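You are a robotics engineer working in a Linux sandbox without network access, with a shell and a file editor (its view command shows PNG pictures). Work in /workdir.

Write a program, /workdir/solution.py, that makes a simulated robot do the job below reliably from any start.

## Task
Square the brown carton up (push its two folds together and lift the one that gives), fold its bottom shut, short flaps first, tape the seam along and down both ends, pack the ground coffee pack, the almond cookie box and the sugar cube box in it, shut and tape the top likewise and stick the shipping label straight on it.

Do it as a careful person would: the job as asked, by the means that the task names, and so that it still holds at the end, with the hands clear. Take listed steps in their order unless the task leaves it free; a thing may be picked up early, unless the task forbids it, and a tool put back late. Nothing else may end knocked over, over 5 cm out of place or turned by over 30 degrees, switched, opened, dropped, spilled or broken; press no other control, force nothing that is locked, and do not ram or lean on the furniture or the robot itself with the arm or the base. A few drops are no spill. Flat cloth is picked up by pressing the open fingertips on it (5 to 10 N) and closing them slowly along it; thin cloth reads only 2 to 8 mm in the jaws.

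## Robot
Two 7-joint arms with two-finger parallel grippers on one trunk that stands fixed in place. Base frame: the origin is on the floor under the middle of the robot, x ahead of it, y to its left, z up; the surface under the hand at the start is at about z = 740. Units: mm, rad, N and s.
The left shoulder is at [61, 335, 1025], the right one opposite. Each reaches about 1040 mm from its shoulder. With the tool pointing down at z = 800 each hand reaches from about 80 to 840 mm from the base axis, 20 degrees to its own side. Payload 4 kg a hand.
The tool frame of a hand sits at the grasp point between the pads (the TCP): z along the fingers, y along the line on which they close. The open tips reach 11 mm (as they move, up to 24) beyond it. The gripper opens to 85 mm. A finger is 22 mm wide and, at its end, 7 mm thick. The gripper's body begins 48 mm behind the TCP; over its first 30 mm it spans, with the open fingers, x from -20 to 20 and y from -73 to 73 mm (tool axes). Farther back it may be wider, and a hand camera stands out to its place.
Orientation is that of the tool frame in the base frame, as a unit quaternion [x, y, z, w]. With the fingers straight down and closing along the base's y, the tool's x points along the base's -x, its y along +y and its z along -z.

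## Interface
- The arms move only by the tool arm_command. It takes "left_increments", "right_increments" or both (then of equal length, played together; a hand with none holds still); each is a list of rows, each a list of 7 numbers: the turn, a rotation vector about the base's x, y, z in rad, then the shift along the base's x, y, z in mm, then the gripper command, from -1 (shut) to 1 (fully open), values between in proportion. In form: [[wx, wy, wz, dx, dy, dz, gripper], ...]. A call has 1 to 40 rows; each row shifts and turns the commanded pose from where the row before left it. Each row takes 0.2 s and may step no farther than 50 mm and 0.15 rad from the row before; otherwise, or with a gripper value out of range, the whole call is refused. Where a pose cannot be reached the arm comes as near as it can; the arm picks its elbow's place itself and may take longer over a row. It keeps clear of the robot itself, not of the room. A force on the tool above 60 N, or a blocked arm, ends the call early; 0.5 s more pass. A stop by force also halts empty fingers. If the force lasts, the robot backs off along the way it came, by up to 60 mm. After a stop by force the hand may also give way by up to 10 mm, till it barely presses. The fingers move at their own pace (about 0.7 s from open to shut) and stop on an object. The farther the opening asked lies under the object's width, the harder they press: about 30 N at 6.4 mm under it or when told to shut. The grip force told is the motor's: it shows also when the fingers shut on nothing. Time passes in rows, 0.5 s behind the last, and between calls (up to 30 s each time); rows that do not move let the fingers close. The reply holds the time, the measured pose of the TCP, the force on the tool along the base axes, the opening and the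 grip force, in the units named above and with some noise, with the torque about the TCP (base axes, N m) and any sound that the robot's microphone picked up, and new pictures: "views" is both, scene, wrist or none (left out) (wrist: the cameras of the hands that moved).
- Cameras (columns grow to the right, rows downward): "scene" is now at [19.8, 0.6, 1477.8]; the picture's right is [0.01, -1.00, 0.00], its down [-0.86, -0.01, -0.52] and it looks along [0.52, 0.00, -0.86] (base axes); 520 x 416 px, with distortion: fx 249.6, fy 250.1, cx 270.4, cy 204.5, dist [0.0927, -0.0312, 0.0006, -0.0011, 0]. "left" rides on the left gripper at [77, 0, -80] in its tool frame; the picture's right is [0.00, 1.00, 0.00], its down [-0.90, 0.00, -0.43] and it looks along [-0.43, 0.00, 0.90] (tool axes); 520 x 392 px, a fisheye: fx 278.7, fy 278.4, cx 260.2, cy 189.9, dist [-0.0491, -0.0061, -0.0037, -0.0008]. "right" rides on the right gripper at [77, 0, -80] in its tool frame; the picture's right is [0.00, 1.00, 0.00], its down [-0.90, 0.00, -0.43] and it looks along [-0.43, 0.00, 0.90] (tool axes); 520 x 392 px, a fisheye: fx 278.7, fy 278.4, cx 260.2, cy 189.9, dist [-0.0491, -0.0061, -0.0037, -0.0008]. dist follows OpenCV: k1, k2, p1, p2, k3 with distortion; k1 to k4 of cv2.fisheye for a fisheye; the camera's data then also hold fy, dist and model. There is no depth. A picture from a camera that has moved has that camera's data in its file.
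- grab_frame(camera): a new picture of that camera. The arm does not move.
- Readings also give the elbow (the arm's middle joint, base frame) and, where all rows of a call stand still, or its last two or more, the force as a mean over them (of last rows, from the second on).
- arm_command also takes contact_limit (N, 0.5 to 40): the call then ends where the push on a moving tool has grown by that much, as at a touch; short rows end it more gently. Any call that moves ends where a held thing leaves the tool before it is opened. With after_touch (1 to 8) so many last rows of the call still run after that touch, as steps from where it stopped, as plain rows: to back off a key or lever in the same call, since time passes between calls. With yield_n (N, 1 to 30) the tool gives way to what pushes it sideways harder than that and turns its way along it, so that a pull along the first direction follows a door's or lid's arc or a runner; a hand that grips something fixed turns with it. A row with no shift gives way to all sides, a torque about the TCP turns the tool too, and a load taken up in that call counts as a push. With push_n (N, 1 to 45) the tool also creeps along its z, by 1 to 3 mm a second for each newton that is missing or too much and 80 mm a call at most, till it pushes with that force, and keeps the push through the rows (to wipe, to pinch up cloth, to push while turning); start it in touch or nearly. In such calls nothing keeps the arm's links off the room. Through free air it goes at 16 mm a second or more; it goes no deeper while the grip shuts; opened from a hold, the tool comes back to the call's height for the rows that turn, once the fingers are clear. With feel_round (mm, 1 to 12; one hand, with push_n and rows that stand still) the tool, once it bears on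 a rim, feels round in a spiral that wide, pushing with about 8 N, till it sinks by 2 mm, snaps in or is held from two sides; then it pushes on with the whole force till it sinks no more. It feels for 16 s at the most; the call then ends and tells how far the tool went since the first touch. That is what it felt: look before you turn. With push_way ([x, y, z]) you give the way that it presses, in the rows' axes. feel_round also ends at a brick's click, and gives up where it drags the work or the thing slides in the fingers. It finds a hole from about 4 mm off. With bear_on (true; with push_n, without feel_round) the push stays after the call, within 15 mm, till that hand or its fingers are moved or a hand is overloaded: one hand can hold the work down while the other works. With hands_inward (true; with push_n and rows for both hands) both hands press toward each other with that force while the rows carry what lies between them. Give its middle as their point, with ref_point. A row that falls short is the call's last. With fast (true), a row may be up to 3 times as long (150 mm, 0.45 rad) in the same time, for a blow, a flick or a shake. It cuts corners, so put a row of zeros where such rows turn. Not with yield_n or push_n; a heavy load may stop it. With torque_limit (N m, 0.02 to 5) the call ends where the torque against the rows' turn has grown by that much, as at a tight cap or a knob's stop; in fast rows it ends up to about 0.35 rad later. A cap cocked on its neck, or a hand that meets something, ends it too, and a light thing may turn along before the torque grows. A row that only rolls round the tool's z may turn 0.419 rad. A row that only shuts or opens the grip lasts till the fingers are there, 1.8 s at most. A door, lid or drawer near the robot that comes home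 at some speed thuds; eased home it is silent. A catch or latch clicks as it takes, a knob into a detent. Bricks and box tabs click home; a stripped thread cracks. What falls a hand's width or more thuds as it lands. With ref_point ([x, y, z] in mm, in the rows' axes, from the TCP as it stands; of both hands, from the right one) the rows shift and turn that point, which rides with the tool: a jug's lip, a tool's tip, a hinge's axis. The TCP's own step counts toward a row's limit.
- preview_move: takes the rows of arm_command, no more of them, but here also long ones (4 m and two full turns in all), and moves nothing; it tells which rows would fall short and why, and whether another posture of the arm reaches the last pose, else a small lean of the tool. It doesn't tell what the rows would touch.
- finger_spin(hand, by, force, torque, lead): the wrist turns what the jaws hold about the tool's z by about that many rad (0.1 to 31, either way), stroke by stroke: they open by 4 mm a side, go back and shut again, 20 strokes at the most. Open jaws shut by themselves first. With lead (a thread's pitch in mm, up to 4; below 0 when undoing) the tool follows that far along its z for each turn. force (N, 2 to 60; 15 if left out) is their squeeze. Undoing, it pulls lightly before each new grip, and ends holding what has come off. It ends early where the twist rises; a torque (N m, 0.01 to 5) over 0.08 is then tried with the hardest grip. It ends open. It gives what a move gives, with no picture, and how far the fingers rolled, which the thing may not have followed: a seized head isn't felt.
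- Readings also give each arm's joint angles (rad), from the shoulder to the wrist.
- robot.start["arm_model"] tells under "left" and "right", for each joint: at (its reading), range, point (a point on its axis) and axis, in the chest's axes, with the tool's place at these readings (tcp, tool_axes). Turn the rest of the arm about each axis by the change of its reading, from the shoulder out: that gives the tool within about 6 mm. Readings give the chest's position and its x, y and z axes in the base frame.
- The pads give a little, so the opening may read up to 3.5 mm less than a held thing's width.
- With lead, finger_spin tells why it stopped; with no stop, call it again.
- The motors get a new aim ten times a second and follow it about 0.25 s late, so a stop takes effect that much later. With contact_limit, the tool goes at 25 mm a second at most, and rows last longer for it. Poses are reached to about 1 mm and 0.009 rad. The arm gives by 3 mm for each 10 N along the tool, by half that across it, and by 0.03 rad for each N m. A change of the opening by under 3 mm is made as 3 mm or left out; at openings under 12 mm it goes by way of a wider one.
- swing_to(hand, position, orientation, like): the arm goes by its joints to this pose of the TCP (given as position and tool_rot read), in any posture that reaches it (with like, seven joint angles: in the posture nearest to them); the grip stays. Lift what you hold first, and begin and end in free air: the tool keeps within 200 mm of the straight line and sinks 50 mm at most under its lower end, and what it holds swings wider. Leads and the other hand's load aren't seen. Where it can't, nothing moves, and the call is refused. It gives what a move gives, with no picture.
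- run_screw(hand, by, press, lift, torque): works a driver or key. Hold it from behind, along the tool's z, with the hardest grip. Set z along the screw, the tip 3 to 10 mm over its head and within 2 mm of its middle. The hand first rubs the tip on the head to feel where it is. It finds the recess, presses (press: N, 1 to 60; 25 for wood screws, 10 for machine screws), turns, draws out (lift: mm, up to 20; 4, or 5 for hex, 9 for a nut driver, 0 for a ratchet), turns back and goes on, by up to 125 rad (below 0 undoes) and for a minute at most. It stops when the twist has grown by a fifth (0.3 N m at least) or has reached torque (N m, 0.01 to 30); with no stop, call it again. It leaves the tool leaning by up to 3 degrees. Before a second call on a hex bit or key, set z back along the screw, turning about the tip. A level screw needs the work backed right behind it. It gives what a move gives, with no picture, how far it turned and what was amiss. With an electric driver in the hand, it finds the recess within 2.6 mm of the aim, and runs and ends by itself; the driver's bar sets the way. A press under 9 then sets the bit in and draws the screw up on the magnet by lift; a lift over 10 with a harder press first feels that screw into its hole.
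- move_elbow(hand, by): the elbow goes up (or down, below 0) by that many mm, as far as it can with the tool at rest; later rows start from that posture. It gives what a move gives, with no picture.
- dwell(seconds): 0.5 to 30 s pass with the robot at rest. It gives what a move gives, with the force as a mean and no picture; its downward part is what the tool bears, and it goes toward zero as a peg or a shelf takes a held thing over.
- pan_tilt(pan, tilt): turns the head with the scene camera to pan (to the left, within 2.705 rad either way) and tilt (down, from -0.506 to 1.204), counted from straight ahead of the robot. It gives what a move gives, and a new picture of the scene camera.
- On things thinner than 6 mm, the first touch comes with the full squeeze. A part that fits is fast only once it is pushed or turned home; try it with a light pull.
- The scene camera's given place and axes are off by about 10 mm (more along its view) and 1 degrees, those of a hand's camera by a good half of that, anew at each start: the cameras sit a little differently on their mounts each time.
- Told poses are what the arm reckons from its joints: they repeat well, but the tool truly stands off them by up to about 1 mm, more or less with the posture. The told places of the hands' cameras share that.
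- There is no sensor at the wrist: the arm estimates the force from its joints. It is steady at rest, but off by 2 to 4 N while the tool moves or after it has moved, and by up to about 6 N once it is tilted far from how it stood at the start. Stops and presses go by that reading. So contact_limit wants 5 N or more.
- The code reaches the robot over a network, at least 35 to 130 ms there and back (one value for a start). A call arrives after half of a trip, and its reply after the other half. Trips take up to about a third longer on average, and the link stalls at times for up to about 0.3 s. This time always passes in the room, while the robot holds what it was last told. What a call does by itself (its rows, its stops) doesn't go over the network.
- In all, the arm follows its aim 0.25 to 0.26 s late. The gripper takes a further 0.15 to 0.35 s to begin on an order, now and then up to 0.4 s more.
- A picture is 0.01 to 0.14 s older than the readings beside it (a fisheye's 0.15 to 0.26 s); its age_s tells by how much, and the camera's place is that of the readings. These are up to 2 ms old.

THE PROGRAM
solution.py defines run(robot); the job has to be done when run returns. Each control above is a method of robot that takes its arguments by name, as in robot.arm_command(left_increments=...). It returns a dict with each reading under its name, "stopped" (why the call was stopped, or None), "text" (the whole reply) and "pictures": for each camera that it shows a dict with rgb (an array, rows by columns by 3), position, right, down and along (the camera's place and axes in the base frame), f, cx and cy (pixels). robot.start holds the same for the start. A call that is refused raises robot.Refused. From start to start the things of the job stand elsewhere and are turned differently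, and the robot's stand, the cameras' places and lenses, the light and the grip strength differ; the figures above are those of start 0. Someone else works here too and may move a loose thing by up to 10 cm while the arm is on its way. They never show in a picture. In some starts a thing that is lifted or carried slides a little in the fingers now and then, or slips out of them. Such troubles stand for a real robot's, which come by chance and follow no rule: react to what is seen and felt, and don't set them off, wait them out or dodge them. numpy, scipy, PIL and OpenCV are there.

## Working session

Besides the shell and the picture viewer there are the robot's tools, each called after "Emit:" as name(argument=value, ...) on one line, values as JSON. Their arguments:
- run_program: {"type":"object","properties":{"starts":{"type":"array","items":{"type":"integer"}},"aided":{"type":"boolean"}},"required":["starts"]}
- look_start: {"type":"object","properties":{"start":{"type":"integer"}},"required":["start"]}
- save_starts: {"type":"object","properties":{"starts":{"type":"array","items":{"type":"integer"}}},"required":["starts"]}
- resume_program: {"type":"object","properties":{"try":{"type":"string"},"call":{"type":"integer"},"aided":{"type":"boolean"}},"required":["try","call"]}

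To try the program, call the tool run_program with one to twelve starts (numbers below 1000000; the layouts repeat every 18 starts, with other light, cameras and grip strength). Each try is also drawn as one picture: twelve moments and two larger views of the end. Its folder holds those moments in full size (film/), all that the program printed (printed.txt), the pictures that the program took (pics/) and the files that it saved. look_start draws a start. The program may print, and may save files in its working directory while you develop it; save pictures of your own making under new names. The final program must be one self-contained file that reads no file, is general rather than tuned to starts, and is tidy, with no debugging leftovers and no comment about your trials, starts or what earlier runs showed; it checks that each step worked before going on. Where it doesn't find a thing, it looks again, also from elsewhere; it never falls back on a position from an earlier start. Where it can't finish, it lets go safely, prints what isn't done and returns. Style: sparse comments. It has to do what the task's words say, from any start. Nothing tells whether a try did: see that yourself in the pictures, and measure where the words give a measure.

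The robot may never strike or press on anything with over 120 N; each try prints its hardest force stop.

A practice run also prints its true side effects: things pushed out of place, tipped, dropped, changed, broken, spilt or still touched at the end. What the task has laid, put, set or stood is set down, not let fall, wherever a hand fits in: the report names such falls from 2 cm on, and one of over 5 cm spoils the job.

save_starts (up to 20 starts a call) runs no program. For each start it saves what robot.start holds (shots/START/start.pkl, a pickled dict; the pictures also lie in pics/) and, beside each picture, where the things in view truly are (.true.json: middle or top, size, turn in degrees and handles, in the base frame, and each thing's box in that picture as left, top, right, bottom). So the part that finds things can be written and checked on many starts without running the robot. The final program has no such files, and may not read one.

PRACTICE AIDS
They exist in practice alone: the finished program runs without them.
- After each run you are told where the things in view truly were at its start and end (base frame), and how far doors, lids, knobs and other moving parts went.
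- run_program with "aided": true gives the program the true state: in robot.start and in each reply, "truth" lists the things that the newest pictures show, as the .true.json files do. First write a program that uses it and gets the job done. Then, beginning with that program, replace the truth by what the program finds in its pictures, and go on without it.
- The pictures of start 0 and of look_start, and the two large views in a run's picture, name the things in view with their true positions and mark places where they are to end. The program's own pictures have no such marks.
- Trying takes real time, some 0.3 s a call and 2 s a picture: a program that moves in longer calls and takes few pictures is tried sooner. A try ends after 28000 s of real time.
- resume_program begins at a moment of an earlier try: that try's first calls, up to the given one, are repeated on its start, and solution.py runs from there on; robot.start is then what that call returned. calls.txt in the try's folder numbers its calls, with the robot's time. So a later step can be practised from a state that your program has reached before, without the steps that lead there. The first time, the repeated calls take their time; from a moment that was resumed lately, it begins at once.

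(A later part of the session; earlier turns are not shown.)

```bash
cd /workdir && python3 mk.py final && python3 tmp/chk.py && cp solution.py tmp/final_v5.py && cp -r src tmp/src_080 && diff tmp/final_v4.py tmp/final_v5.py
```

```text
2026 lines
unused ['run']
undefined set()
leftovers []
18c18
< TABLE, SAFE, STRETCH = 740.0, 1030.0, 732.0
---
> TABLE, SAFE, STRETCH, DETOUR_LEAN = 740.0, 1030.0, 732.0, 45
152a153,163
> def crossings(h, start, end, height, wide=0, lean=0):
>     """Ways through the free air from one pose to over another: the straight one, then nearer to the shoulder, leaning or not, and farther."""
>     up, over = raised(h, start, height), raised(h, end, height)
>     a, b = roll_of(h, up[1]), roll_of(h, over[1])
>     half = cv2.Rodrigues(turn_between(up[1], over[1]) / 2)[0] @ up[1] if abs(a - b) < 100 else rolled(h, (a + b) / 2)
>     mid = (up[0] + over[0]) / 2 + Y * SIDE[h] * wide * (abs(a - b) > 60)
>     inward = unit((SHOULDER[h] - mid) * (1, 1, 0))
>     detours = [(0, 0), (80, 0), (-80, 0), *[(120, lean), (160, lean)] * bool(lean), (160, 0), (-160, 0)]
>     return [[up, (mid + inward * pull, rot(np.cross(Z, inward), a) @ half, over[2]), over] for pull, a in detours]
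> 
> 
331,336c342,343
<     def route(self, h, path, height, wide):
<         """A way through the free air to a path, nearer to the shoulder or farther from it if need be, and the ease of both."""
<         up, over = raised(h, self.pose(h), height), raised(h, path[0], height)
<         a, b = roll_of(h, up[1]), roll_of(h, over[1])
<         half = cv2.Rodrigues(turn_between(up[1], over[1]) / 2)[0] @ up[1] if abs(a - b) < 100 else rolled(h, (a + b) / 2)
<         mid = (up[0] + over[0]) / 2 + Y * SIDE[h] * wide * (abs(a - b) > 60)
---
>     def route(self, h, path, height, wide=0, lean=0):
>         """A way through the free air to a path, and the ease of both."""
338,339c345
<         for pull in (0, 80, -80, 160, -160):
<             way = [up, (mid + unit((SHOULDER[h] - mid) * (1, 1, 0)) * pull, half, over[2]), over]
---
>         for way in crossings(h, self.pose(h), path[0], height, wide, lean):
380c386
<                         self.go(h, *self.route(h, paths[h], height, 0)[1], **how)
---
>                         self.go(h, *self.route(h, paths[h], height)[1], **how)
387a394,403
>     def convey(self, h, path):
>         """Carries a bulky thing to the first pose of a path, by rows if they get there: a swing would take it out past the table."""
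>         ease, way = self.route(h, path, SAFE, lean=DETOUR_LEAN)
>         with contextlib.suppress(Short):
>             if ease > 0.02:
>                 self.go(h, *way, path[0], carrying=True)
>                 self.aim[h] = (self.p[h], self.R[h])
>                 return
>         self.travel({h: path}, carrying=True)
> 
1272c1288
<     """A free place on the bare table where that hand can set one of the goods down, well away from the carton."""
---
>     """A free place on the bare table where that hand can set one of the goods down, well away from the carton, or None."""
1274c1290
<     for x, y, yaw in itertools.product(range(340, 661, 20), range(-40, 301, 20), (0, 35 * -SIDE[h], 70 * -SIDE[h])):
---
>     for x, y, yaw in itertools.product(range(320, 661, 20), range(-40, 381, 20), (0, 35 * -SIDE[h], 70 * -SIDE[h])):
1276,1277c1292,1294
<         if depth(o.c) > -110 and depth(o.c - Y * 150) > 0:
<             cost = 3 * max(0, 45 - room.gap(o.put(footprint(size)))) + 600 * cloth(o.put(around)) + max(0, -depth(o.c))
---
>         gap = room.gap(o.put(footprint(size)))
>         if gap > 8 and max(depth(o.c - Y * left) for left in (0, 100, 200, 300)) > 15:
>             cost = 3 * max(0, 45 - gap) + 600 * cloth(o.put(around)) + max(0, -depth(o.c))
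1283c1300
<     raise Trouble("there is no room to set the goods aside")
---
>     return None
1363c1380
<                     goal = spare_place(bot.arm, h, Room({**self.others(name), "open carton": spot}), self.depth, self.eyes.cloth, size)
---
>                     goal = spare_place(bot.arm, h, Room({**self.others(name), "open carton": spot}), self.depth, self.eyes.cloth, size) or self.places[name]
1618c1635,1636
<     def fetch_gun(self):
---
>     def fetch_gun(self, course):
>         """Takes the gun, in a posture from which the arm goes on to the course without swinging it about."""
1625c1643,1645
<             bot.travel({"right": [grip(110), grip(0), grip(250)]}, 960, settle=1)
---
>             paths = [[grip(110), grip(0), *way, *course] for way in crossings("right", grip(150), course[0], SAFE, lean=DETOUR_LEAN)]
>             ease, path = max(((min(bot.arm["right"].best(path)[0], 0.2), path) for path in paths), key=lambda choice: choice[0])
>             bot.travel({"right": path if ease > 0.02 else [grip(110), grip(0), grip(250)]}, 960, settle=1)
1648c1668
<         bot.travel({"right": [grip(250), grip(0)]}, carrying=True)
---
>         bot.convey("right", [grip(250), grip(0)])
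1698a1719,1720
>         if self.bot.width["right"] < 10:
>             raise Slipped("the tape gun slipped out")
1732c1754
<         self.bot.travel({"right": self.gun.course(self.box, top, FAR_LEAN)}, carrying=True)
---
>         self.bot.convey("right", self.gun.course(self.box, top, FAR_LEAN))
1755c1777
<         self.fetch_gun()
---
>         self.fetch_gun(Gun().course(self.box, top, FAR_LEAN))
```

Emit:
run_program(starts=[352,353,354,355,356,357,358,359,360,361,362,363])

```text
start 352: the program ran to its end; ended at 690 s after 320 calls; force stops 0; side effects: none; picture: runs/080_start352/film.png
truly, at the start (base frame, mm): brown carton middle [522.0, -122.0, 742.0], turned -4.0 degrees; ground coffee pack middle [367.0, 84.0, 760.0], turned 14.0 degrees; brown carton inside top [519.0, -167.0, 813.0], turned -4.0 degrees; almond cookie box middle [379.0, 203.0, 759.0], turned 20.0 degrees; sugar cube box middle [504.0, 125.0, 755.0], turned -86.0 degrees; shipping label middle [664.0, 119.0, 815.0], turned -97.0 degrees; brown carton left bottom flap middle [487.0, -202.0, 748.0], turned to 0.0 degrees (shut 90.0, open 0.0); brown carton front bottom flap middle [517.0, -208.0, 742.0], turned to 0.0 degrees (shut 90.0, open 0.0); red tape gun middle [484.0, -420.0, 769.0], turned 26.0 degrees; brown carton left wall middle [492.0, -120.0, 748.0], turned to 2.0 degrees (shut 90.0, open 0.0); brown carton back bottom flap middle [656.0, -217.0, 751.0], turned to 0.0 degrees (shut 90.0, open 0.0); brown carton back wall middle [662.0, -131.0, 751.0], turned to 178.0 degrees (shut 90.0, open 0.0); brown carton left top flap middle [497.0, -38.0, 748.0], turned to 0.0 degrees (shut 90.0, open 0.0); brown carton front top flap middle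 [528.0, -36.0, 742.0], turned to 0.0 degrees (shut 90.0, open 0.0); brown carton back top flap middle [667.0, -45.0, 751.0], turned to 0.0 degrees (shut 90.0, open 0.0); label feeder middle [694.0, 116.0, 777.0], turned -97.0 degrees
truly, at the end (base frame, mm): brown carton middle [434.0, -82.0, 792.0], turned 28.0 degrees; shipping label middle [455.0, -111.0, 845.0], turned -62.0 degrees; red tape gun middle [486.0, -421.0, 769.0], turned 26.0 degrees; red napkin middle [652.0, 370.0, 747.0], its own corners [[622.0, 498.0, 741.0], [691.0, 316.0, 755.0], [669.0, 418.0, 755.0], [780.0, 365.0, 749.0]], 37% lying open; brown carton back top flap middle [490.0, -175.0, 843.0], turned to 90.0 degrees (shut 90.0, open 0.0); brown carton left top flap middle [411.0, -174.0, 839.0], turned to 89.9 degrees (shut 90.0, open 0.0); brown carton back wall middle [507.0, -206.0, 792.0], turned to 92.7 degrees (shut 90.0, open 0.0); brown carton left wall middle [381.0, -192.0, 792.0], turned to 87.3 degrees (shut 90.0, open 0.0); brown carton front top flap middle [451.0, -114.0, 843.0], turned to 90.2 degrees (shut 90.0, open 0.0)
truly, parts that move: brown carton left bottom flap turns from 90 (shut) to 0 (open) degrees: 0 at the start, 0 to 111.2 on the way, 89.7 at the end; brown carton front bottom flap turns from 90 (shut) to 0 (open) degrees: 0 at the start, -41.7 to 90.9 on the way, 90 at the end; brown carton left wall turns from 90 (shut) to 0 (open) degrees: 2 at the start, 2 to 128.9 on the way, 87.3 at the end; brown carton back bottom flap turns from 90 (shut) to 0 (open) degrees: 0 at the start, -39.2 to 90.3 on the way, 90 at the end; brown carton back wall turns from 90 (shut) to 0 (open) degrees: 178 at the start, 51.1 to 178 on the way, 92.7 at the end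; brown carton left top flap turns from 90 (shut) to 0 (open) degrees: 0 at the start, 0 to 108.1 on the way, 89.9 at the end; brown carton front top flap turns from 90 (shut) to 0 (open) degrees: 0 at the start, -76.1 to 90.3 on the way, 90.2 at the end; brown carton back top flap turns from 90 (shut) to 0 (open) degrees: 0 at the start, -78.9 to 90.3 on the way, 90 at the end

start 353: the program ran to its end; ended at 653 s after 309 calls; force stops 0; side effects: none; picture: runs/080_start353/film.png
truly, at the start (base frame, mm): brown carton middle [574.0, -126.0, 742.0], turned -91.0 degrees; ground coffee pack middle [442.0, 37.0, 760.0], turned -107.0 degrees; brown carton inside top [530.0, -125.0, 813.0], turned -91.0 degrees; almond cookie box middle [538.0, 149.0, 759.0], turned -180.0 degrees; sugar cube box middle [579.0, 28.0, 755.0], turned -16.0 degrees; shipping label middle [697.0, 100.0, 815.0], turned -104.0 degrees; brown carton back bottom flap middle [485.0, -264.0, 751.0], turned to 0.0 degrees (shut 90.0, open 0.0); brown carton back wall middle [571.0, -266.0, 751.0], turned to 178.0 degrees (shut 90.0, open 0.0); brown carton front bottom flap middle [488.0, -124.0, 742.0], turned to 0.0 degrees (shut 90.0, open 0.0); brown carton left bottom flap middle [492.0, -94.0, 748.0], turned to 0.0 degrees (shut 90.0, open 0.0); brown carton left wall middle [575.0, -96.0, 748.0], turned to 2.0 degrees (shut 90.0, open 0.0); brown carton back top flap middle [658.0, -268.0, 751.0], turned to 0.0 degrees (shut 90.0, open 0.0); brown carton front top flap middle [660.0, -128.0, 742.0], turned to 0.0 degrees (shut 90.0, open 0.0); brown carton left top flap middle [657.0, -98.0, 748.0], turned to 0.0 degrees (shut 90.0, open 0.0); carton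 leaflet middle [820.0, -265.0, 873.0], turned -92.0 degrees; red tape gun middle [512.0, -536.0, 769.0], turned 5.0 degrees
truly, at the end (base frame, mm): brown carton middle [455.0, -130.0, 792.0], turned 17.0 degrees; shipping label middle [470.0, -161.0, 845.0], turned -73.0 degrees; red tape gun middle [512.0, -535.0, 769.0], turned 4.0 degrees; brown carton back top flap middle [493.0, -231.0, 843.0], turned to 89.8 degrees (shut 90.0, open 0.0); brown carton back wall middle [503.0, -265.0, 792.0], turned to 92.7 degrees (shut 90.0, open 0.0); brown carton left top flap middle [415.0, -215.0, 839.0], turned to 89.7 degrees (shut 90.0, open 0.0); brown carton left wall middle [382.0, -227.0, 792.0], turned to 87.3 degrees (shut 90.0, open 0.0); brown carton right top flap middle [543.0, -180.0, 839.0], turned to 89.7 degrees (shut 90.0, open 0.0); brown carton front top flap middle [466.0, -164.0, 843.0], turned to 90.0 degrees (shut 90.0, open 0.0); red napkin middle [702.0, 320.0, 747.0], its own corners [[672.0, 448.0, 741.0], [741.0, 265.0, 756.0], [719.0, 368.0, 755.0], [830.0, 315.0, 749.0]], 37% lying open; brown carton right wall middle [577.0, -168.0, 792.0], turned to 87.3 degrees (shut 90.0, open 0.0)
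truly, parts that move: brown carton back bottom flap turns from 90 (shut) to 0 (open) degrees: 0 at the start, -52.4 to 90.3 on the way, 90 at the end; brown carton back wall turns from 90 (shut) to 0 (open) degrees: 178 at the start, 51.2 to 178 on the way, 92.7 at the end; brown carton front bottom flap turns from 90 (shut) to 0 (open) degrees: 0 at the start, -27.2 to 90.9 on the way, 90 at the end; brown carton left bottom flap turns from 90 (shut) to 0 (open) degrees: 0 at the start, 0 to 110.5 on the way, 89.7 at the end; brown carton left wall turns from 90 (shut) to 0 (open) degrees: 2 at the start, 2 to 128.8 on the way, 87.3 at the end; brown carton back top flap turns from 90 (shut) to 0 (open) degrees: 0 at the start, -77.6 to 90.3 on the way, 89.8 at the end; brown carton front top flap turns from 90 (shut) to 0 (open) degrees: 0 at the start, -71.8 to 90.3 on the way, 90 at the end; brown carton left top flap turns from 90 (shut) to 0 (open) degrees: 0 at the start, 0 to 107.7 on the way, 89.7 at the end

start 354: the program ran to its end; ended at 515 s after 252 calls; force stops 0; side effects: gp gun on the floor; picture: runs/080_start354/film.png
truly, at the start (base frame, mm): brown carton middle [568.0, -253.0, 742.0], turned -89.0 degrees; ground coffee pack middle [437.0, -29.0, 760.0], turned 3.0 degrees; brown carton inside top [523.0, -254.0, 813.0], turned -89.0 degrees; almond cookie box middle [451.0, 82.0, 759.0], turned 110.0 degrees; sugar cube box middle [579.0, -66.0, 755.0], turned -154.0 degrees; shipping label middle [688.0, -61.0, 815.0], turned -90.0 degrees; brown carton back bottom flap middle [484.0, -395.0, 751.0], turned to 0.0 degrees (shut 90.0, open 0.0); brown carton back wall middle [571.0, -393.0, 751.0], turned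 to 178.0 degrees (shut 90.0, open 0.0); brown carton front bottom flap middle [481.0, -255.0, 742.0], turned to 0.0 degrees (shut 90.0, open 0.0); brown carton back top flap middle [657.0, -391.0, 751.0], turned to 0.0 degrees (shut 90.0, open 0.0); brown carton left bottom flap middle [484.0, -225.0, 748.0], turned to 0.0 degrees (shut 90.0, open 0.0); red tape gun middle [511.0, -591.0, 769.0], turned 1.0 degrees; brown carton left wall middle [567.0, -223.0, 748.0], turned to 2.0 degrees (shut 90.0, open 0.0); brown carton front top flap middle [654.0, -251.0, 742.0], turned to 0.0 degrees (shut 90.0, open 0.0); brown carton left top flap middle [649.0, -221.0, 748.0], turned to 0.0 degrees (shut 90.0, open 0.0); carton leaflet middle [824.0, -424.0, 873.0], turned -88.0 degrees
truly, at the end (base frame, mm): brown carton middle [502.0, -89.0, 861.0], turned 172.0 degrees; ground coffee pack middle [560.0, 100.0, 760.0], turned -70.0 degrees; brown carton inside top [492.0, -160.0, 906.0], turned 172.0 degrees; almond cookie box middle [451.0, 82.0, 759.0], turned 110.0 degrees; sugar cube box middle [461.0, 220.0, 755.0], turned 180.0 degrees; shipping label middle [688.0, -61.0, 815.0], turned -90.0 degrees; brown carton back wall middle [475.0, -230.0, 861.0], turned to 92.6 degrees (shut 90.0, open 0.0); brown carton back bottom flap middle [481.0, -195.0, 912.0], turned to 90.1 degrees (shut 90.0, open 0.0); brown carton left bottom flap middle [555.0, -168.0, 908.0], turned to 89.9 degrees (shut 90.0, open 0.0); brown carton right bottom flap middle [423.0, -152.0, 908.0], turned to 89.9 degrees (shut 90.0, open 0.0); brown carton back top flap middle [476.0, -229.0, 775.0], turned to 1.6 degrees (shut 90.0, open 0.0); brown carton left wall middle [590.0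, -175.0, 861.0], turned to 87.4 degrees (shut 90.0, open 0.0); brown carton front bottom flap middle [497.0, -124.0, 912.0], turned to 90.3 degrees (shut 90.0, open 0.0); brown carton right wall middle [388.0, -145.0, 861.0], turned to 87.4 degrees (shut 90.0, open 0.0); red napkin middle [702.0, 221.0, 748.0], its own corners [[672.0, 348.0, 741.0], [741.0, 166.0, 754.0], [719.0, 268.0, 755.0], [830.0, 215.0, 749.0]], 36% lying open; carton leaflet middle [824.0, -424.0, 873.0], turned -88.0 degrees
truly, parts that move: brown carton back bottom flap turns from 90 (shut) to 0 (open) degrees: 0 at the start, -42.7 to 90.3 on the way, 90.1 at the end; brown carton back wall turns from 90 (shut) to 0 (open) degrees: 178 at the start, 51.1 to 178 on the way, 92.6 at the end; brown carton front bottom flap turns from 90 (shut) to 0 (open) degrees: 0 at the start, -37.1 to 90.9 on the way, 90.3 at the end; brown carton back top flap turns from 90 (shut) to 0 (open) degrees: 0 at the start, -0.8 to 3 on the way, 1.6 at the end; brown carton left bottom flap turns from 90 (shut) to 0 (open) degrees: 0 at the start, 0 to 109.7 on the way, 89.9 at the end; brown carton left wall turns from 90 (shut) to 0 (open) degrees: 2 at the start, 2 to 128.9 on the way, 87.4 at the end; brown carton front top flap turns from 90 (shut) to 0 (open) degrees: 0 at the start, -0.9 to 2.6 on the way, 0.3 at the end; brown carton left top flap turns from 90 (shut) to 0 (open) degrees: 0 at the start, 0 to 0 on the way, 0 at the end
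Not done: putting the tape gun back (the tape gun isn't to be found).
Stopped: 'tape gun'. Not done: taping the bottom, turning the carton over, opening the top, packing, folding the top, taping the top, labelling.

start 355: the program ran to its end; ended at 656 s after 316 calls; force stops 0; side effects: none; picture: runs/080_start355/film.png
truly, at the start (base frame, mm): brown carton middle [560.0, -85.0, 742.0], turned -119.0 degrees; ground coffee pack middle [378.0, 87.0, 760.0], turned 165.0 degrees; brown carton inside top [521.0, -63.0, 813.0], turned -119.0 degrees; almond cookie box middle [497.0, 228.0, 759.0], turned -81.0 degrees; sugar cube box middle [352.0, 195.0, 755.0], turned 153.0 degrees; shipping label middle [628.0, 152.0, 815.0], turned -128.0 degrees; red napkin middle [652.0, 371.0, 748.0], its own corners [[622.0, 498.0, 741.0], [691.0, 316.0, 754.0], [669.0, 418.0, 755.0], [780.0, 365.0, 749.0]], 36% lying open; brown carton back bottom flap middle [417.0, -165.0, 751.0], turned to 0.0 degrees (shut 90.0, open 0.0); brown carton back wall middle [492.0, -207.0, 751.0], turned to 178.0 degrees (shut 90.0, open 0.0); label feeder middle [652.0, 134.0, 777.0], turned -128.0 degrees; brown carton front bottom flap middle [485.0, -43.0, 742.0], turned to 0.0 degrees (shut 90.0, open 0.0); brown carton back top flap middle [567.0, -249.0, 751.0], turned to 0.0 degrees (shut 90.0, open 0.0); brown carton left bottom flap middle [503.0, -18.0, 748.0], turned to 0.0 degrees (shut 90.0, open 0.0); brown carton left wall middle [575.0, -59.0, 748.0], turned to 2.0 degrees (shut 90.0, open 0.0); brown carton front top flap middle [635.0, -127.0, 742.0], turned to 0.0 degrees (shut 90.0, open 0.0); brown carton left top flap middle [647.0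, -99.0, 748.0], turned to 0.0 degrees (shut 90.0, open 0.0)
truly, at the end (base frame, mm): brown carton middle [454.0, -133.0, 792.0], turned 21.0 degrees; shipping label middle [473.0, -161.0, 845.0], turned -68.0 degrees; red tape gun middle [496.0, -453.0, 769.0], turned 12.0 degrees; brown carton back top flap middle [498.0, -231.0, 843.0], turned to 90.0 degrees (shut 90.0, open 0.0); brown carton left top flap middle [420.0, -221.0, 839.0], turned to 89.9 degrees (shut 90.0, open 0.0); brown carton back wall middle [511.0, -264.0, 792.0], turned to 92.5 degrees (shut 90.0, open 0.0); red napkin middle [652.0, 370.0, 747.0], its own corners [[622.0, 498.0, 741.0], [692.0, 313.0, 757.0], [669.0, 418.0, 755.0], [780.0, 365.0, 749.0]], 37% lying open; brown carton left wall middle [388.0, -236.0, 792.0], turned to 87.5 degrees (shut 90.0, open 0.0); brown carton front top flap middle [467.0, -166.0, 843.0], turned to 90.2 degrees (shut 90.0, open 0.0); brown carton right top flap middle [545.0, -176.0, 839.0], turned to 89.9 degrees (shut 90.0, open 0.0); label feeder middle [652.0, 134.0, 777.0], turned -128.0 degrees
truly, parts that move: brown carton back bottom flap turns from 90 (shut) to 0 (open) degrees: 0 at the start, -31 to 90.2 on the way, 90 at the end; brown carton back wall turns from 90 (shut) to 0 (open) degrees: 178 at the start, 51 to 178 on the way, 92.5 at the end; brown carton front bottom flap turns from 90 (shut) to 0 (open) degrees: 0 at the start, -47.1 to 90.9 on the way, 90 at the end; brown carton back top flap turns from 90 (shut) to 0 (open) degrees: 0 at the start, -77.2 to 90.3 on the way, 90 at the end; brown carton left bottom flap turns from 90 (shut) to 0 (open) degrees: 0 at the start, 0 to 111.5 on the way, 89.7 at the end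; brown carton left wall turns from 90 (shut) to 0 (open) degrees: 2 at the start, 2 to 129 on the way, 87.5 at the end; brown carton front top flap turns from 90 (shut) to 0 (open) degrees: 0 at the start, -78 to 90.3 on the way, 90.2 at the end; brown carton left top flap turns from 90 (shut) to 0 (open) degrees: 0 at the start, 0 to 108 on the way, 89.9 at the end

start 356: the program ran to its end; ended at 680 s after 318 calls; force stops 0; side effects: none; picture: runs/080_start356/film.png
truly, at the start (base frame, mm): brown carton middle [429.0, -135.0, 742.0], turned -72.0 degrees; ground coffee pack middle [381.0, 84.0, 760.0], turned 1.0 degrees; brown carton inside top [387.0, -149.0, 813.0], turned -72.0 degrees; almond cookie box middle [442.0, 238.0, 759.0], turned -100.0 degrees; sugar cube box middle [512.0, 117.0, 755.0], turned 173.0 degrees; shipping label middle [668.0, 101.0, 815.0], turned -93.0 degrees; brown carton back wall middle [473.0, -268.0, 751.0], turned to 178.0 degrees (shut 90.0, open 0.0); brown carton back bottom flap middle [391.0, -295.0, 751.0], turned to 0.0 degrees (shut 90.0, open 0.0); brown carton back top flap middle [555.0, -241.0, 751.0], turned to 0.0 degrees (shut 90.0, open 0.0); red tape gun middle [515.0, -456.0, 769.0], turned 1.0 degrees; brown carton left wall middle [420.0, -107.0, 748.0], turned to 2.0 degrees (shut 90.0, open 0.0); brown carton front bottom flap middle [347.0, -162.0, 742.0], turned to 0.0 degrees (shut 90.0, open 0.0); brown carton front top flap middle [511.0, -108.0, 742.0], turned to 0.0 degrees (shut 90.0, open 0.0); brown carton left bottom flap middle [341.0, -133.0, 748.0], turned to 0.0 degrees (shut 90.0, open 0.0); brown carton left top flap middle [498.0, -81.0, 748.0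], turned to 0.0 degrees (shut 90.0, open 0.0); label feeder middle [698.0, 99.0, 777.0], turned -93.0 degrees
truly, at the end (base frame, mm): brown carton middle [461.0, -129.0, 792.0], turned 18.0 degrees; shipping label middle [475.0, -162.0, 845.0], turned -73.0 degrees; red tape gun middle [514.0, -455.0, 769.0], turned -1.0 degrees; brown carton back top flap middle [499.0, -230.0, 843.0], turned to 90.1 degrees (shut 90.0, open 0.0); brown carton left top flap middle [422.0, -215.0, 839.0], turned to 89.9 degrees (shut 90.0, open 0.0); brown carton back wall middle [509.0, -264.0, 792.0], turned to 92.0 degrees (shut 90.0, open 0.0); red napkin middle [652.0, 371.0, 747.0], its own corners [[622.0, 498.0, 741.0], [691.0, 316.0, 754.0], [669.0, 418.0, 755.0], [780.0, 365.0, 749.0]], 36% lying open; brown carton left wall middle [388.0, -227.0, 792.0], turned to 88.0 degrees (shut 90.0, open 0.0); brown carton front top flap middle [472.0, -163.0, 843.0], turned to 90.2 degrees (shut 90.0, open 0.0); brown carton right top flap middle [549.0, -177.0, 839.0], turned to 89.9 degrees (shut 90.0, open 0.0); brown carton right wall middle [583.0, -166.0, 792.0], turned to 88.0 degrees (shut 90.0, open 0.0)
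truly, parts that move: brown carton back wall turns from 90 (shut) to 0 (open) degrees: 178 at the start, 50.7 to 178 on the way, 92 at the end; brown carton back bottom flap turns from 90 (shut) to 0 (open) degrees: 0 at the start, -46.9 to 90.3 on the way, 90 at the end; brown carton back top flap turns from 90 (shut) to 0 (open) degrees: 0 at the start, -79.8 to 90.3 on the way, 90.1 at the end; brown carton left wall turns from 90 (shut) to 0 (open) degrees: 2 at the start, 2 to 129.3 on the way, 88 at the end; brown carton front bottom flap turns from 90 (shut) to 0 (open) degrees: 0 at the start, -33.8 to 90.9 on the way, 90 at the end; brown carton front top flap turns from 90 (shut) to 0 (open) degrees: 0 at the start, -75.3 to 90.3 on the way, 90.2 at the end; brown carton left bottom flap turns from 90 (shut) to 0 (open) degrees: 0 at the start, 0 to 113 on the way, 89.7 at the end; brown carton left top flap turns from 90 (shut) to 0 (open) degrees: 0 at the start, 0 to 107.2 on the way, 89.9 at the end

start 357: the program ran to its end; ended at 671 s after 310 calls; force stops 0; side effects: none; picture: runs/080_start357/film.png
truly, at the start (base frame, mm): brown carton middle [429.0, -149.0, 742.0], turned -76.0 degrees; ground coffee pack middle [433.0, 22.0, 760.0], turned -11.0 degrees; brown carton inside top [386.0, -160.0, 813.0], turned -76.0 degrees; almond cookie box middle [487.0, 151.0, 759.0], turned -131.0 degrees; sugar cube box middle [725.0, -33.0, 755.0], turned -152.0 degrees; shipping label middle [697.0, 102.0, 815.0], turned -77.0 degrees; brown carton back wall middle [462.0, -285.0, 751.0], turned to 178.0 degrees (shut 90.0, open 0.0); brown carton back top flap middle [546.0, -265.0, 751.0], turned to 0.0 degrees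 (shut 90.0, open 0.0); brown carton back bottom flap middle [378.0, -305.0, 751.0], turned to 0.0 degrees (shut 90.0, open 0.0); brown carton front top flap middle [513.0, -129.0, 742.0], turned to 0.0 degrees (shut 90.0, open 0.0); brown carton left wall middle [422.0, -120.0, 748.0], turned to 2.0 degrees (shut 90.0, open 0.0); brown carton left top flap middle [502.0, -100.0, 748.0], turned to 0.0 degrees (shut 90.0, open 0.0); brown carton front bottom flap middle [345.0, -169.0, 742.0], turned to 0.0 degrees (shut 90.0, open 0.0); brown carton left bottom flap middle [342.0, -139.0, 748.0], turned to 0.0 degrees (shut 90.0, open 0.0); red tape gun middle [514.0, -463.0, 769.0], turned 6.0 degrees; label feeder middle [726.0, 109.0, 777.0], turned -77.0 degrees
truly, at the end (base frame, mm): brown carton middle [470.0, -162.0, 792.0], turned 16.0 degrees; shipping label middle [485.0, -195.0, 845.0], turned -74.0 degrees; red tape gun middle [511.0, -486.0, 769.0], turned 8.0 degrees; brown carton back top flap middle [506.0, -264.0, 843.0], turned to 90.0 degrees (shut 90.0, open 0.0); brown carton left top flap middle [429.0, -247.0, 839.0], turned to 89.9 degrees (shut 90.0, open 0.0); brown carton back wall middle [516.0, -299.0, 792.0], turned to 92.7 degrees (shut 90.0, open 0.0); brown carton left wall middle [395.0, -259.0, 792.0], turned to 87.3 degrees (shut 90.0, open 0.0); brown carton front top flap middle [480.0, -197.0, 843.0], turned to 90.2 degrees (shut 90.0, open 0.0); brown carton right top flap middle [557.0, -214.0, 839.0], turned to 89.9 degrees (shut 90.0, open 0.0); red napkin middle [703.0, 321.0, 748.0], its own corners [[672.0, 448.0, 741.0], [741.0, 266.0, 754.0], [719.0, 368.0, 755.0], [830.0, 315.0, 749.0]], 36% lying open; brown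 carton right wall middle [591.0, -203.0, 792.0], turned to 87.3 degrees (shut 90.0, open 0.0)
truly, parts that move: brown carton back wall turns from 90 (shut) to 0 (open) degrees: 178 at the start, 51.1 to 178 on the way, 92.7 at the end; brown carton back top flap turns from 90 (shut) to 0 (open) degrees: 0 at the start, -75.4 to 90.3 on the way, 90 at the end; brown carton back bottom flap turns from 90 (shut) to 0 (open) degrees: 0 at the start, -35.3 to 90.3 on the way, 90 at the end; brown carton front top flap turns from 90 (shut) to 0 (open) degrees: 0 at the start, -78.4 to 90.3 on the way, 90.2 at the end; brown carton left wall turns from 90 (shut) to 0 (open) degrees: 2 at the start, 2 to 128.9 on the way, 87.3 at the end; brown carton left top flap turns from 90 (shut) to 0 (open) degrees: 0 at the start, 0 to 106.9 on the way, 89.9 at the end; brown carton front bottom flap turns from 90 (shut) to 0 (open) degrees: 0 at the start, -43.3 to 90.9 on the way, 90 at the end; brown carton left bottom flap turns from 90 (shut) to 0 (open) degrees: 0 at the start, 0 to 114.6 on the way, 89.7 at the end

start 358: the program ran to its end; ended at 675 s after 332 calls; force stops 0; side effects: none; picture: runs/080_start358/film.png
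truly, at the start (base frame, mm): brown carton middle [450.0, -195.0, 742.0], turned -90.0 degrees; ground coffee pack middle [385.0, -15.0, 760.0], turned 2.0 degrees; brown carton inside top [405.0, -195.0, 813.0], turned -90.0 degrees; almond cookie box middle [519.0, -40.0, 759.0], turned 159.0 degrees; sugar cube box middle [519.0, 96.0, 755.0], turned 44.0 degrees; shipping label middle [625.0, 25.0, 815.0], turned -90.0 degrees; brown carton back top flap middle [536.0, -335.0, 751.0], turned to 0.0 degrees (shut 90.0, open 0.0); brown carton back wall middle [450.0, -335.0, 751.0], turned to 178.0 degrees (shut 90.0, open 0.0); brown carton front top flap middle [536.0, -195.0, 742.0], turned to 0.0 degrees (shut 90.0, open 0.0); brown carton left top flap middle [533.0, -165.0, 748.0], turned to 0.0 degrees (shut 90.0, open 0.0); label feeder middle [655.0, 25.0, 777.0], turned -90.0 degrees; brown carton left wall middle [450.0, -165.0, 748.0], turned to 2.0 degrees (shut 90.0, open 0.0); brown carton back bottom flap middle [364.0, -335.0, 751.0], turned to 0.0 degrees (shut 90.0, open 0.0); carton leaflet middle [839.0, -295.0, 873.0], turned -90.0 degrees; red tape gun middle [494.0, -568.0, 769.0], turned 5.0 degrees; brown carton front bottom flap middle [364.0, -195.0, 742.0], turned to 0.0 degrees (shut 90.0, open 0.0)
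truly, at the end (base frame, mm): brown carton middle [491.0, -168.0, 792.0], turned 15.0 degrees; shipping label middle [504.0, -202.0, 845.0], turned -76.0 degrees; red tape gun middle [495.0, -570.0, 769.0], turned 5.0 degrees; brown carton back top flap middle [524.0, -271.0, 843.0], turned to 90.0 degrees (shut 90.0, open 0.0); brown carton left top flap middle [447.0, -252.0, 839.0], turned to 89.9 degrees (shut 90.0, open 0.0); brown carton back wall middle [533.0, -305.0, 792.0], turned to 92.7 degrees (shut 90.0, open 0.0); brown carton left wall middle [413.0, -262.0, 792.0], turned to 87.3 degrees (shut 90.0, open 0.0); brown carton front top flap middle [499.0, -202.0, 843.0], turned to 90.3 degrees (shut 90.0, open 0.0); brown carton right top flap middle [576.0, -221.0, 839.0], turned to 89.9 degrees (shut 90.0, open 0.0); red napkin middle [652.0, 271.0, 748.0], its own corners [[622.0, 398.0, 741.0], [691.0, 216.0, 754.0], [669.0, 318.0, 755.0], [780.0, 265.0, 749.0]], 36% lying open; brown carton right wall middle [610.0, -211.0, 792.0], turned to 87.3 degrees (shut 90.0, open 0.0)
truly, parts that move: brown carton back top flap turns from 90 (shut) to 0 (open) degrees: 0 at the start, -77.9 to 90.3 on the way, 90 at the end; brown carton back wall turns from 90 (shut) to 0 (open) degrees: 178 at the start, 50.9 to 178 on the way, 92.7 at the end; brown carton front top flap turns from 90 (shut) to 0 (open) degrees: 0 at the start, -76.4 to 90.3 on the way, 90.3 at the end; brown carton left top flap turns from 90 (shut) to 0 (open) degrees: 0 at the start, 0 to 106.5 on the way, 89.9 at the end; brown carton left wall turns from 90 (shut) to 0 (open) degrees: 2 at the start, 2 to 129.1 on the way, 87.3 at the end; brown carton back bottom flap turns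 from 90 (shut) to 0 (open) degrees: 0 at the start, -51.7 to 90.2 on the way, 90 at the end; brown carton front bottom flap turns from 90 (shut) to 0 (open) degrees: 0 at the start, -26.3 to 90.8 on the way, 90 at the end; brown carton left bottom flap turns from 90 (shut) to 0 (open) degrees: 0 at the start, 0 to 113.6 on the way, 89.7 at the end

start 359: the program ran to its end; ended at 662 s after 313 calls; force stops 0; side effects: none; picture: runs/080_start359/film.png
truly, at the start (base frame, mm): brown carton middle [429.0, -206.0, 742.0], turned -78.0 degrees; ground coffee pack middle [367.0, -19.0, 760.0], turned 30.0 degrees; brown carton inside top [386.0, -215.0, 813.0], turned -78.0 degrees; almond cookie box middle [366.0, 93.0, 759.0], turned -13.0 degrees; sugar cube box middle [514.0, 24.0, 755.0], turned -113.0 degrees; shipping label middle [653.0, 36.0, 815.0], turned -88.0 degrees; brown carton back wall middle [458.0, -343.0, 751.0], turned to 178.0 degrees (shut 90.0, open 0.0); brown carton back top flap middle [542.0, -325.0, 751.0], turned to 0.0 degrees (shut 90.0, open 0.0); brown carton left wall middle [423.0, -176.0, 748.0], turned to 2.0 degrees (shut 90.0, open 0.0); brown carton back bottom flap middle [373.0, -360.0, 751.0], turned to 0.0 degrees (shut 90.0, open 0.0); brown carton front top flap middle [514.0, -188.0, 742.0], turned to 0.0 degrees (shut 90.0, open 0.0); brown carton left top flap middle [504.0, -159.0, 748.0], turned to 0.0 degrees (shut 90.0, open 0.0); brown carton front bottom flap middle [345.0, -223.0, 742.0], turned to 0.0 degrees (shut 90.0, open 0.0); brown carton left bottom flap middle [343.0, -193.0, 748.0], turned to 0.0 degrees (shut 90.0, open 0.0); label feeder middle [683.0, 37.0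, 777.0], turned -88.0 degrees; red tape gun middle [532.0, -533.0, 769.0], turned 13.0 degrees
truly, at the end (base frame, mm): brown carton middle [471.0, -140.0, 792.0], turned 15.0 degrees; shipping label middle [486.0, -172.0, 845.0], turned -76.0 degrees; red tape gun middle [533.0, -536.0, 769.0], turned 13.0 degrees; brown carton back top flap middle [506.0, -242.0, 843.0], turned to 90.0 degrees (shut 90.0, open 0.0); brown carton left top flap middle [429.0, -224.0, 839.0], turned to 89.9 degrees (shut 90.0, open 0.0); brown carton back wall middle [515.0, -277.0, 792.0], turned to 92.7 degrees (shut 90.0, open 0.0); brown carton left wall middle [395.0, -235.0, 792.0], turned to 87.3 degrees (shut 90.0, open 0.0); red napkin middle [652.0, 271.0, 748.0], its own corners [[622.0, 398.0, 741.0], [691.0, 216.0, 754.0], [669.0, 318.0, 755.0], [780.0, 265.0, 749.0]], 36% lying open; brown carton front top flap middle [481.0, -174.0, 843.0], turned to 90.2 degrees (shut 90.0, open 0.0); brown carton right top flap middle [558.0, -193.0, 839.0], turned to 89.9 degrees (shut 90.0, open 0.0); brown carton right wall middle [592.0, -182.0, 792.0], turned to 87.3 degrees (shut 90.0, open 0.0)
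truly, parts that move: brown carton back wall turns from 90 (shut) to 0 (open) degrees: 178 at the start, 51.2 to 178 on the way, 92.7 at the end; brown carton back top flap turns from 90 (shut) to 0 (open) degrees: 0 at the start, -79 to 90.3 on the way, 90 at the end; brown carton left wall turns from 90 (shut) to 0 (open) degrees: 2 at the start, 2 to 128.8 on the way, 87.3 at the end; brown carton back bottom flap turns from 90 (shut) to 0 (open) degrees: 0 at the start, -42.6 to 90.3 on the way, 90 at the end; brown carton front top flap turns from 90 (shut) to 0 (open) degrees: 0 at the start, -72.4 to 90.3 on the way, 90.2 at the end; brown carton left top flap turns from 90 (shut) to 0 (open) degrees: 0 at the start, 0 to 106.7 on the way, 89.9 at the end; brown carton front bottom flap turns from 90 (shut) to 0 (open) degrees: 0 at the start, -36.2 to 90.9 on the way, 90 at the end; brown carton left bottom flap turns from 90 (shut) to 0 (open) degrees: 0 at the start, 0 to 113.5 on the way, 89.7 at the end

start 360: the program ran to its end; ended at 119 s after 64 calls; force stops 0; side effects: none; picture: runs/080_start360/film.png
truly, at the start (base frame, mm): brown carton middle [360.0, -152.0, 742.0], turned -106.0 degrees; ground coffee pack middle [356.0, 32.0, 760.0], turned 5.0 degrees; brown carton inside top [317.0, -140.0, 813.0], turned -106.0 degrees; almond cookie box middle [275.0, 252.0, 759.0], turned -153.0 degrees; sugar cube box middle [463.0, 172.0, 755.0], turned 114.0 degrees; shipping label middle [531.0, 31.0, 815.0], turned -93.0 degrees; brown carton back top flap middle [403.0, -311.0, 751.0], turned to 0.0 degrees (shut 90.0, open 0.0); label feeder middle [561.0, 29.0, 777.0], turned -93.0 degrees; brown carton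 front top flap middle [442.0, -177.0, 742.0], turned to 0.0 degrees (shut 90.0, open 0.0); brown carton left top flap middle [447.0, -147.0, 748.0], turned to 0.0 degrees (shut 90.0, open 0.0); brown carton back wall middle [320.0, -287.0, 751.0], turned to 178.0 degrees (shut 90.0, open 0.0); red tape gun middle [456.0, -470.0, 769.0], turned 5.0 degrees; brown carton left wall middle [368.0, -123.0, 748.0], turned to 2.0 degrees (shut 90.0, open 0.0); brown carton back bottom flap middle [238.0, -262.0, 751.0], turned to 0.0 degrees (shut 90.0, open 0.0); red napkin middle [552.0, 371.0, 748.0], its own corners [[522.0, 498.0, 741.0], [591.0, 316.0, 754.0], [569.0, 418.0, 755.0], [680.0, 365.0, 749.0]], 36% lying open; brown carton front bottom flap middle [277.0, -128.0, 742.0], turned to 0.0 degrees (shut 90.0, open 0.0)
truly, at the end (base frame, mm): ground coffee pack middle [430.0, -18.0, 760.0], turned 4.0 degrees; brown carton inside top [295.0, -158.0, 813.0], turned -91.0 degrees; almond cookie box middle [275.0, 252.0, 759.0], turned -153.0 degrees; sugar cube box middle [463.0, 172.0, 755.0], turned 114.0 degrees; shipping label middle [531.0, 31.0, 815.0], turned -93.0 degrees; red tape gun middle [456.0, -470.0, 769.0], turned 5.0 degrees; red napkin middle [552.0, 371.0, 748.0], its own corners [[522.0, 498.0, 741.0], [591.0, 316.0, 754.0], [569.0, 418.0, 755.0], [680.0, 365.0, 749.0]], 36% lying open; brown carton back top flap middle [422.0, -301.0, 751.0], turned to 0.0 degrees (shut 90.0, open 0.0); brown carton back wall middle [336.0, -299.0, 751.0], turned to 178.0 degrees (shut 90.0, open 0.0); brown carton back bottom flap middle [249.0, -297.0, 751.0], turned to 0.0 degrees (shut 90.0, open 0.0)
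truly, parts that move: brown carton back top flap turns from 90 (shut) to 0 (open) degrees: 0 at the start, 0 to 0 on the way, 0 at the end; brown carton front top flap turns from 90 (shut) to 0 (open) degrees: 0 at the start, 0 to 0.1 on the way, 0.1 at the end; brown carton left top flap turns from 90 (shut) to 0 (open) degrees: 0 at the start, 0 to 0 on the way, 0 at the end; brown carton back wall turns from 90 (shut) to 0 (open) degrees: 178 at the start, 178 to 178 on the way, 178 at the end; brown carton left wall turns from 90 (shut) to 0 (open) degrees: 2 at the start, 2 to 2 on the way, 2 at the end; brown carton back bottom flap turns from 90 (shut) to 0 (open) degrees: 0 at the start, 0 to 0 on the way, 0 at the end; brown carton front bottom flap turns from 90 (shut) to 0 (open) degrees: 0 at the start, 0 to 0 on the way, 0 at the end; brown carton left bottom flap turns from 90 (shut) to 0 (open) degrees: 0 at the start, 0 to 0 on the way, 0 at the end
Stopped: the flat carton can't be taken by its folds. Not done: squaring the carton, standing it bottom up, folding the bottom, taping the bottom, turning the carton over, opening the top, packing, folding the top, taping the top, labelling.

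start 361: the program ran to its end; ended at 645 s after 301 calls; force stops 0; side effects: none; picture: runs/080_start361/film.png
truly, at the start (base frame, mm): brown carton middle [518.0, -215.0, 742.0], turned -31.0 degrees; ground coffee pack middle [307.0, -27.0, 760.0], turned -1.0 degrees; brown carton inside top [495.0, -253.0, 813.0], turned -31.0 degrees; almond cookie box middle [290.0, 109.0, 759.0], turned -11.0 degrees; sugar cube box middle [431.0, 21.0, 755.0], turned -124.0 degrees; shipping label middle [582.0, 26.0, 815.0], turned -85.0 degrees; brown carton back bottom flap middle [593.0, -361.0, 751.0], turned to 0.0 degrees (shut 90.0, open 0.0); brown carton front bottom flap middle [473.0, -288.0, 742.0], turned to 0.0 degrees (shut 90.0, open 0.0); brown carton left bottom flap middle [449.0, -269.0, 748.0], turned to 0.0 degrees (shut 90.0, open 0.0); red tape gun middle [424.0, -581.0, 769.0], turned 6.0 degrees; label feeder middle [612.0, 29.0, 777.0], turned -85.0 degrees; brown carton back wall middle [638.0, -287.0, 751.0], turned to 178.0 degrees (shut 90.0, open 0.0); brown carton left wall middle [492.0, -199.0, 748.0], turned to 2.0 degrees (shut 90.0, open 0.0); brown carton left top flap middle [535.0, -129.0, 748.0], turned to 0.0 degrees (shut 90.0, open 0.0); brown carton front top flap middle [563.0, -141.0, 742.0], turned to 0.0 degrees (shut 90.0, open 0.0); brown carton back top flap middle [683.0, -214.0, 751.0], turned to 0.0 degrees (shut 90.0, open 0.0)
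truly, at the end (base frame, mm): brown carton middle [479.0, -158.0, 792.0], turned 14.0 degrees; shipping label middle [492.0, -192.0, 845.0], turned -76.0 degrees; red tape gun middle [427.0, -582.0, 769.0], turned 5.0 degrees; brown carton back top flap middle [511.0, -262.0, 843.0], turned to 90.0 degrees (shut 90.0, open 0.0); brown carton left top flap middle [435.0, -242.0, 839.0], turned to 89.8 degrees (shut 90.0, open 0.0); brown carton back wall middle [519.0, -296.0, 792.0], turned to 92.2 degrees (shut 90.0, open 0.0); red napkin middle [603.0, 271.0, 748.0], its own corners [[572.0, 398.0, 741.0], [641.0, 216.0, 754.0], [619.0, 318.0, 755.0], [730.0, 265.0, 749.0]], 36% lying open; brown carton left wall middle [401.0, -252.0, 792.0], turned to 87.8 degrees (shut 90.0, open 0.0); brown carton front top flap middle [488.0, -193.0, 843.0], turned to 90.2 degrees (shut 90.0, open 0.0); brown carton right top flap middle [564.0, -213.0, 839.0], turned to 89.8 degrees (shut 90.0, open 0.0); brown carton right wall middle [598.0, -203.0, 792.0], turned to 87.8 degrees (shut 90.0, open 0.0)
truly, parts that move: brown carton back bottom flap turns from 90 (shut) to 0 (open) degrees: 0 at the start, -44.6 to 90.3 on the way, 90 at the end; brown carton front bottom flap turns from 90 (shut) to 0 (open) degrees: 0 at the start, -35.5 to 90.9 on the way, 90 at the end; brown carton left bottom flap turns from 90 (shut) to 0 (open) degrees: 0 at the start, 0 to 110.8 on the way, 89.7 at the end; brown carton back wall turns from 90 (shut) to 0 (open) degrees: 178 at the start, 51.1 to 178 on the way, 92.2 at the end; brown carton left wall turns from 90 (shut) to 0 (open) degrees: 2 at the start, 2 to 128.9 on the way, 87.8 at the end; brown carton left top flap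 turns from 90 (shut) to 0 (open) degrees: 0 at the start, 0 to 106 on the way, 89.8 at the end; brown carton front top flap turns from 90 (shut) to 0 (open) degrees: 0 at the start, -76.3 to 90.3 on the way, 90.2 at the end; brown carton back top flap turns from 90 (shut) to 0 (open) degrees: 0 at the start, -77.9 to 90.3 on the way, 90 at the end

start 362: the program ran to its end; ended at 782 s after 359 calls; force stops 0; side effects: none; picture: runs/080_start362/film.png
truly, at the start (base frame, mm): brown carton middle [356.0, -51.0, 742.0], turned -92.0 degrees; ground coffee pack middle [312.0, 165.0, 760.0], turned 90.0 degrees; brown carton inside top [311.0, -50.0, 813.0], turned -92.0 degrees; almond cookie box middle [317.0, 297.0, 759.0], turned -21.0 degrees; sugar cube box middle [431.0, 172.0, 755.0], turned -70.0 degrees; shipping label middle [552.0, 194.0, 815.0], turned -81.0 degrees; carton leaflet middle [702.0, -137.0, 873.0], turned -93.0 degrees; brown carton back top flap middle [437.0, -194.0, 751.0], turned to 0.0 degrees (shut 90.0, open 0.0); brown carton front top flap middle [442.0, -55.0, 742.0], turned to 0.0 degrees (shut 90.0, open 0.0); brown carton left top flap middle [439.0, -24.0, 748.0], turned to 0.0 degrees (shut 90.0, open 0.0); label feeder middle [582.0, 199.0, 777.0], turned -81.0 degrees; brown carton back wall middle [351.0, -191.0, 751.0], turned to 178.0 degrees (shut 90.0, open 0.0); brown carton left wall middle [357.0, -21.0, 748.0], turned to 2.0 degrees (shut 90.0, open 0.0); red napkin middle [553.0, 421.0, 748.0], its own corners [[522.0, 548.0, 741.0], [591.0, 366.0, 754.0], [569.0, 468.0, 755.0], [680.0, 415.0, 749.0]], 36% lying open; red tape gun middle [378.0, -360.0, 769.0], turned 0.0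 degrees; brown carton back bottom flap middle [265.0, -188.0, 751.0], turned to 0.0 degrees (shut 90.0, open 0.0)
truly, at the end (base frame, mm): brown carton middle [426.0, -111.0, 792.0], turned 15.0 degrees; shipping label middle [441.0, -143.0, 845.0], turned -75.0 degrees; red tape gun middle [383.0, -361.0, 769.0], turned 0.0 degrees; red napkin middle [553.0, 421.0, 748.0], its own corners [[522.0, 548.0, 741.0], [591.0, 366.0, 754.0], [569.0, 468.0, 755.0], [680.0, 415.0, 749.0]], 36% lying open; brown carton back top flap middle [460.0, -214.0, 843.0], turned to 90.0 degrees (shut 90.0, open 0.0); label feeder middle [582.0, 199.0, 777.0], turned -81.0 degrees; brown carton back wall middle [469.0, -248.0, 792.0], turned to 92.7 degrees (shut 90.0, open 0.0); brown carton left top flap middle [383.0, -195.0, 839.0], turned to 89.9 degrees (shut 90.0, open 0.0); brown carton right top flap middle [512.0, -164.0, 839.0], turned to 89.9 degrees (shut 90.0, open 0.0); brown carton left wall middle [349.0, -206.0, 792.0], turned to 87.3 degrees (shut 90.0, open 0.0); brown carton front top flap middle [435.0, -146.0, 843.0], turned to 90.2 degrees (shut 90.0, open 0.0); brown carton right wall middle [546.0, -153.0, 792.0], turned to 87.3 degrees (shut 90.0, open 0.0)
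truly, parts that move: brown carton back top flap turns from 90 (shut) to 0 (open) degrees: 0 at the start, -78.2 to 90.3 on the way, 90 at the end; brown carton front top flap turns from 90 (shut) to 0 (open) degrees: 0 at the start, -77.4 to 90.3 on the way, 90.2 at the end; brown carton left top flap turns from 90 (shut) to 0 (open) degrees: 0 at the start, 0 to 108.7 on the way, 89.9 at the end; brown carton back wall turns from 90 (shut) to 0 (open) degrees: 178 at the start, 50.9 to 178 on the way, 92.7 at the end; brown carton left wall turns from 90 (shut) to 0 (open) degrees: 2 at the start, 2 to 129.1 on the way, 87.3 at the end; brown carton back bottom flap turns from 90 (shut) to 0 (open) degrees: 0 at the start, -40.5 to 90.3 on the way, 90 at the end; brown carton left bottom flap turns from 90 (shut) to 0 (open) degrees: 0 at the start, 0 to 115.1 on the way, 89.7 at the end; brown carton front bottom flap turns from 90 (shut) to 0 (open) degrees: 0 at the start, -39.3 to 90.3 on the way, 90 at the end

start 363: the program ran to its end; ended at 681 s after 331 calls; force stops 0; side effects: none; picture: runs/080_start363/film.png
truly, at the start (base frame, mm): brown carton middle [433.0, -181.0, 742.0], turned -92.0 degrees; ground coffee pack middle [281.0, -91.0, 760.0], turned -88.0 degrees; brown carton inside top [389.0, -179.0, 813.0], turned -92.0 degrees; almond cookie box middle [325.0, 45.0, 759.0], turned 88.0 degrees; sugar cube box middle [475.0, -22.0, 755.0], turned 176.0 degrees; shipping label middle [567.0, 22.0, 815.0], turned -91.0 degrees; label feeder middle [597.0, 22.0, 777.0], turned -91.0 degrees; red napkin middle [602.0, 271.0, 748.0], its own corners [[572.0, 398.0, 741.0], [641.0, 216.0, 754.0], [619.0, 318.0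, 755.0], [730.0, 265.0, 749.0]], 36% lying open; brown carton back top flap middle [516.0, -323.0, 751.0], turned to 0.0 degrees (shut 90.0, open 0.0); brown carton back wall middle [429.0, -321.0, 751.0], turned to 178.0 degrees (shut 90.0, open 0.0); brown carton left top flap middle [516.0, -153.0, 748.0], turned to 0.0 degrees (shut 90.0, open 0.0); red tape gun middle [419.0, -553.0, 769.0], turned 1.0 degrees; brown carton left wall middle [434.0, -151.0, 748.0], turned to 2.0 degrees (shut 90.0, open 0.0); brown carton back bottom flap middle [343.0, -318.0, 751.0], turned to 0.0 degrees (shut 90.0, open 0.0); brown carton front top flap middle [520.0, -183.0, 742.0], turned to 0.0 degrees (shut 90.0, open 0.0); carton leaflet middle [794.0, -332.0, 873.0], turned -77.0 degrees
truly, at the end (base frame, mm): brown carton middle [454.0, -135.0, 792.0], turned 20.0 degrees; shipping label middle [472.0, -168.0, 845.0], turned -71.0 degrees; red tape gun middle [425.0, -552.0, 769.0], turned 1.0 degrees; brown carton back top flap middle [496.0, -235.0, 843.0], turned to 90.1 degrees (shut 90.0, open 0.0); brown carton left top flap middle [419.0, -223.0, 839.0], turned to 89.9 degrees (shut 90.0, open 0.0); brown carton back wall middle [508.0, -268.0, 792.0], turned to 92.4 degrees (shut 90.0, open 0.0); red napkin middle [602.0, 271.0, 748.0], its own corners [[572.0, 398.0, 741.0], [641.0, 216.0, 754.0], [619.0, 318.0, 755.0], [730.0, 265.0, 749.0]], 36% lying open; brown carton left wall middle [386.0, -236.0, 792.0], turned to 87.6 degrees (shut 90.0, open 0.0); brown carton front top flap middle [467.0, -169.0, 843.0], turned to 90.2 degrees (shut 90.0, open 0.0); brown carton right top flap middle [544.0, -180.0, 839.0], turned to 89.9 degrees (shut 90.0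, open 0.0); carton leaflet middle [794.0, -332.0, 873.0], turned -77.0 degrees; brown carton right wall middle [577.0, -167.0, 792.0], turned to 87.6 degrees (shut 90.0, open 0.0)
truly, parts that move: brown carton back top flap turns from 90 (shut) to 0 (open) degrees: 0 at the start, -77.5 to 90.3 on the way, 90.1 at the end; brown carton back wall turns from 90 (shut) to 0 (open) degrees: 178 at the start, 50.8 to 178 on the way, 92.4 at the end; brown carton left top flap turns from 90 (shut) to 0 (open) degrees: 0 at the start, 0 to 106.4 on the way, 89.9 at the end; brown carton left wall turns from 90 (shut) to 0 (open) degrees: 2 at the start, 2 to 129.2 on the way, 87.6 at the end; brown carton back bottom flap turns from 90 (shut) to 0 (open) degrees: 0 at the start, -33.2 to 90.3 on the way, 90 at the end; brown carton front top flap turns from 90 (shut) to 0 (open) degrees: 0 at the start, -76.8 to 90.3 on the way, 90.2 at the end; brown carton front bottom flap turns from 90 (shut) to 0 (open) degrees: 0 at the start, -46.1 to 90.3 on the way, 90 at the end; brown carton left bottom flap turns from 90 (shut) to 0 (open) degrees: 0 at the start, 0 to 112.5 on the way, 89.7 at the end
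```

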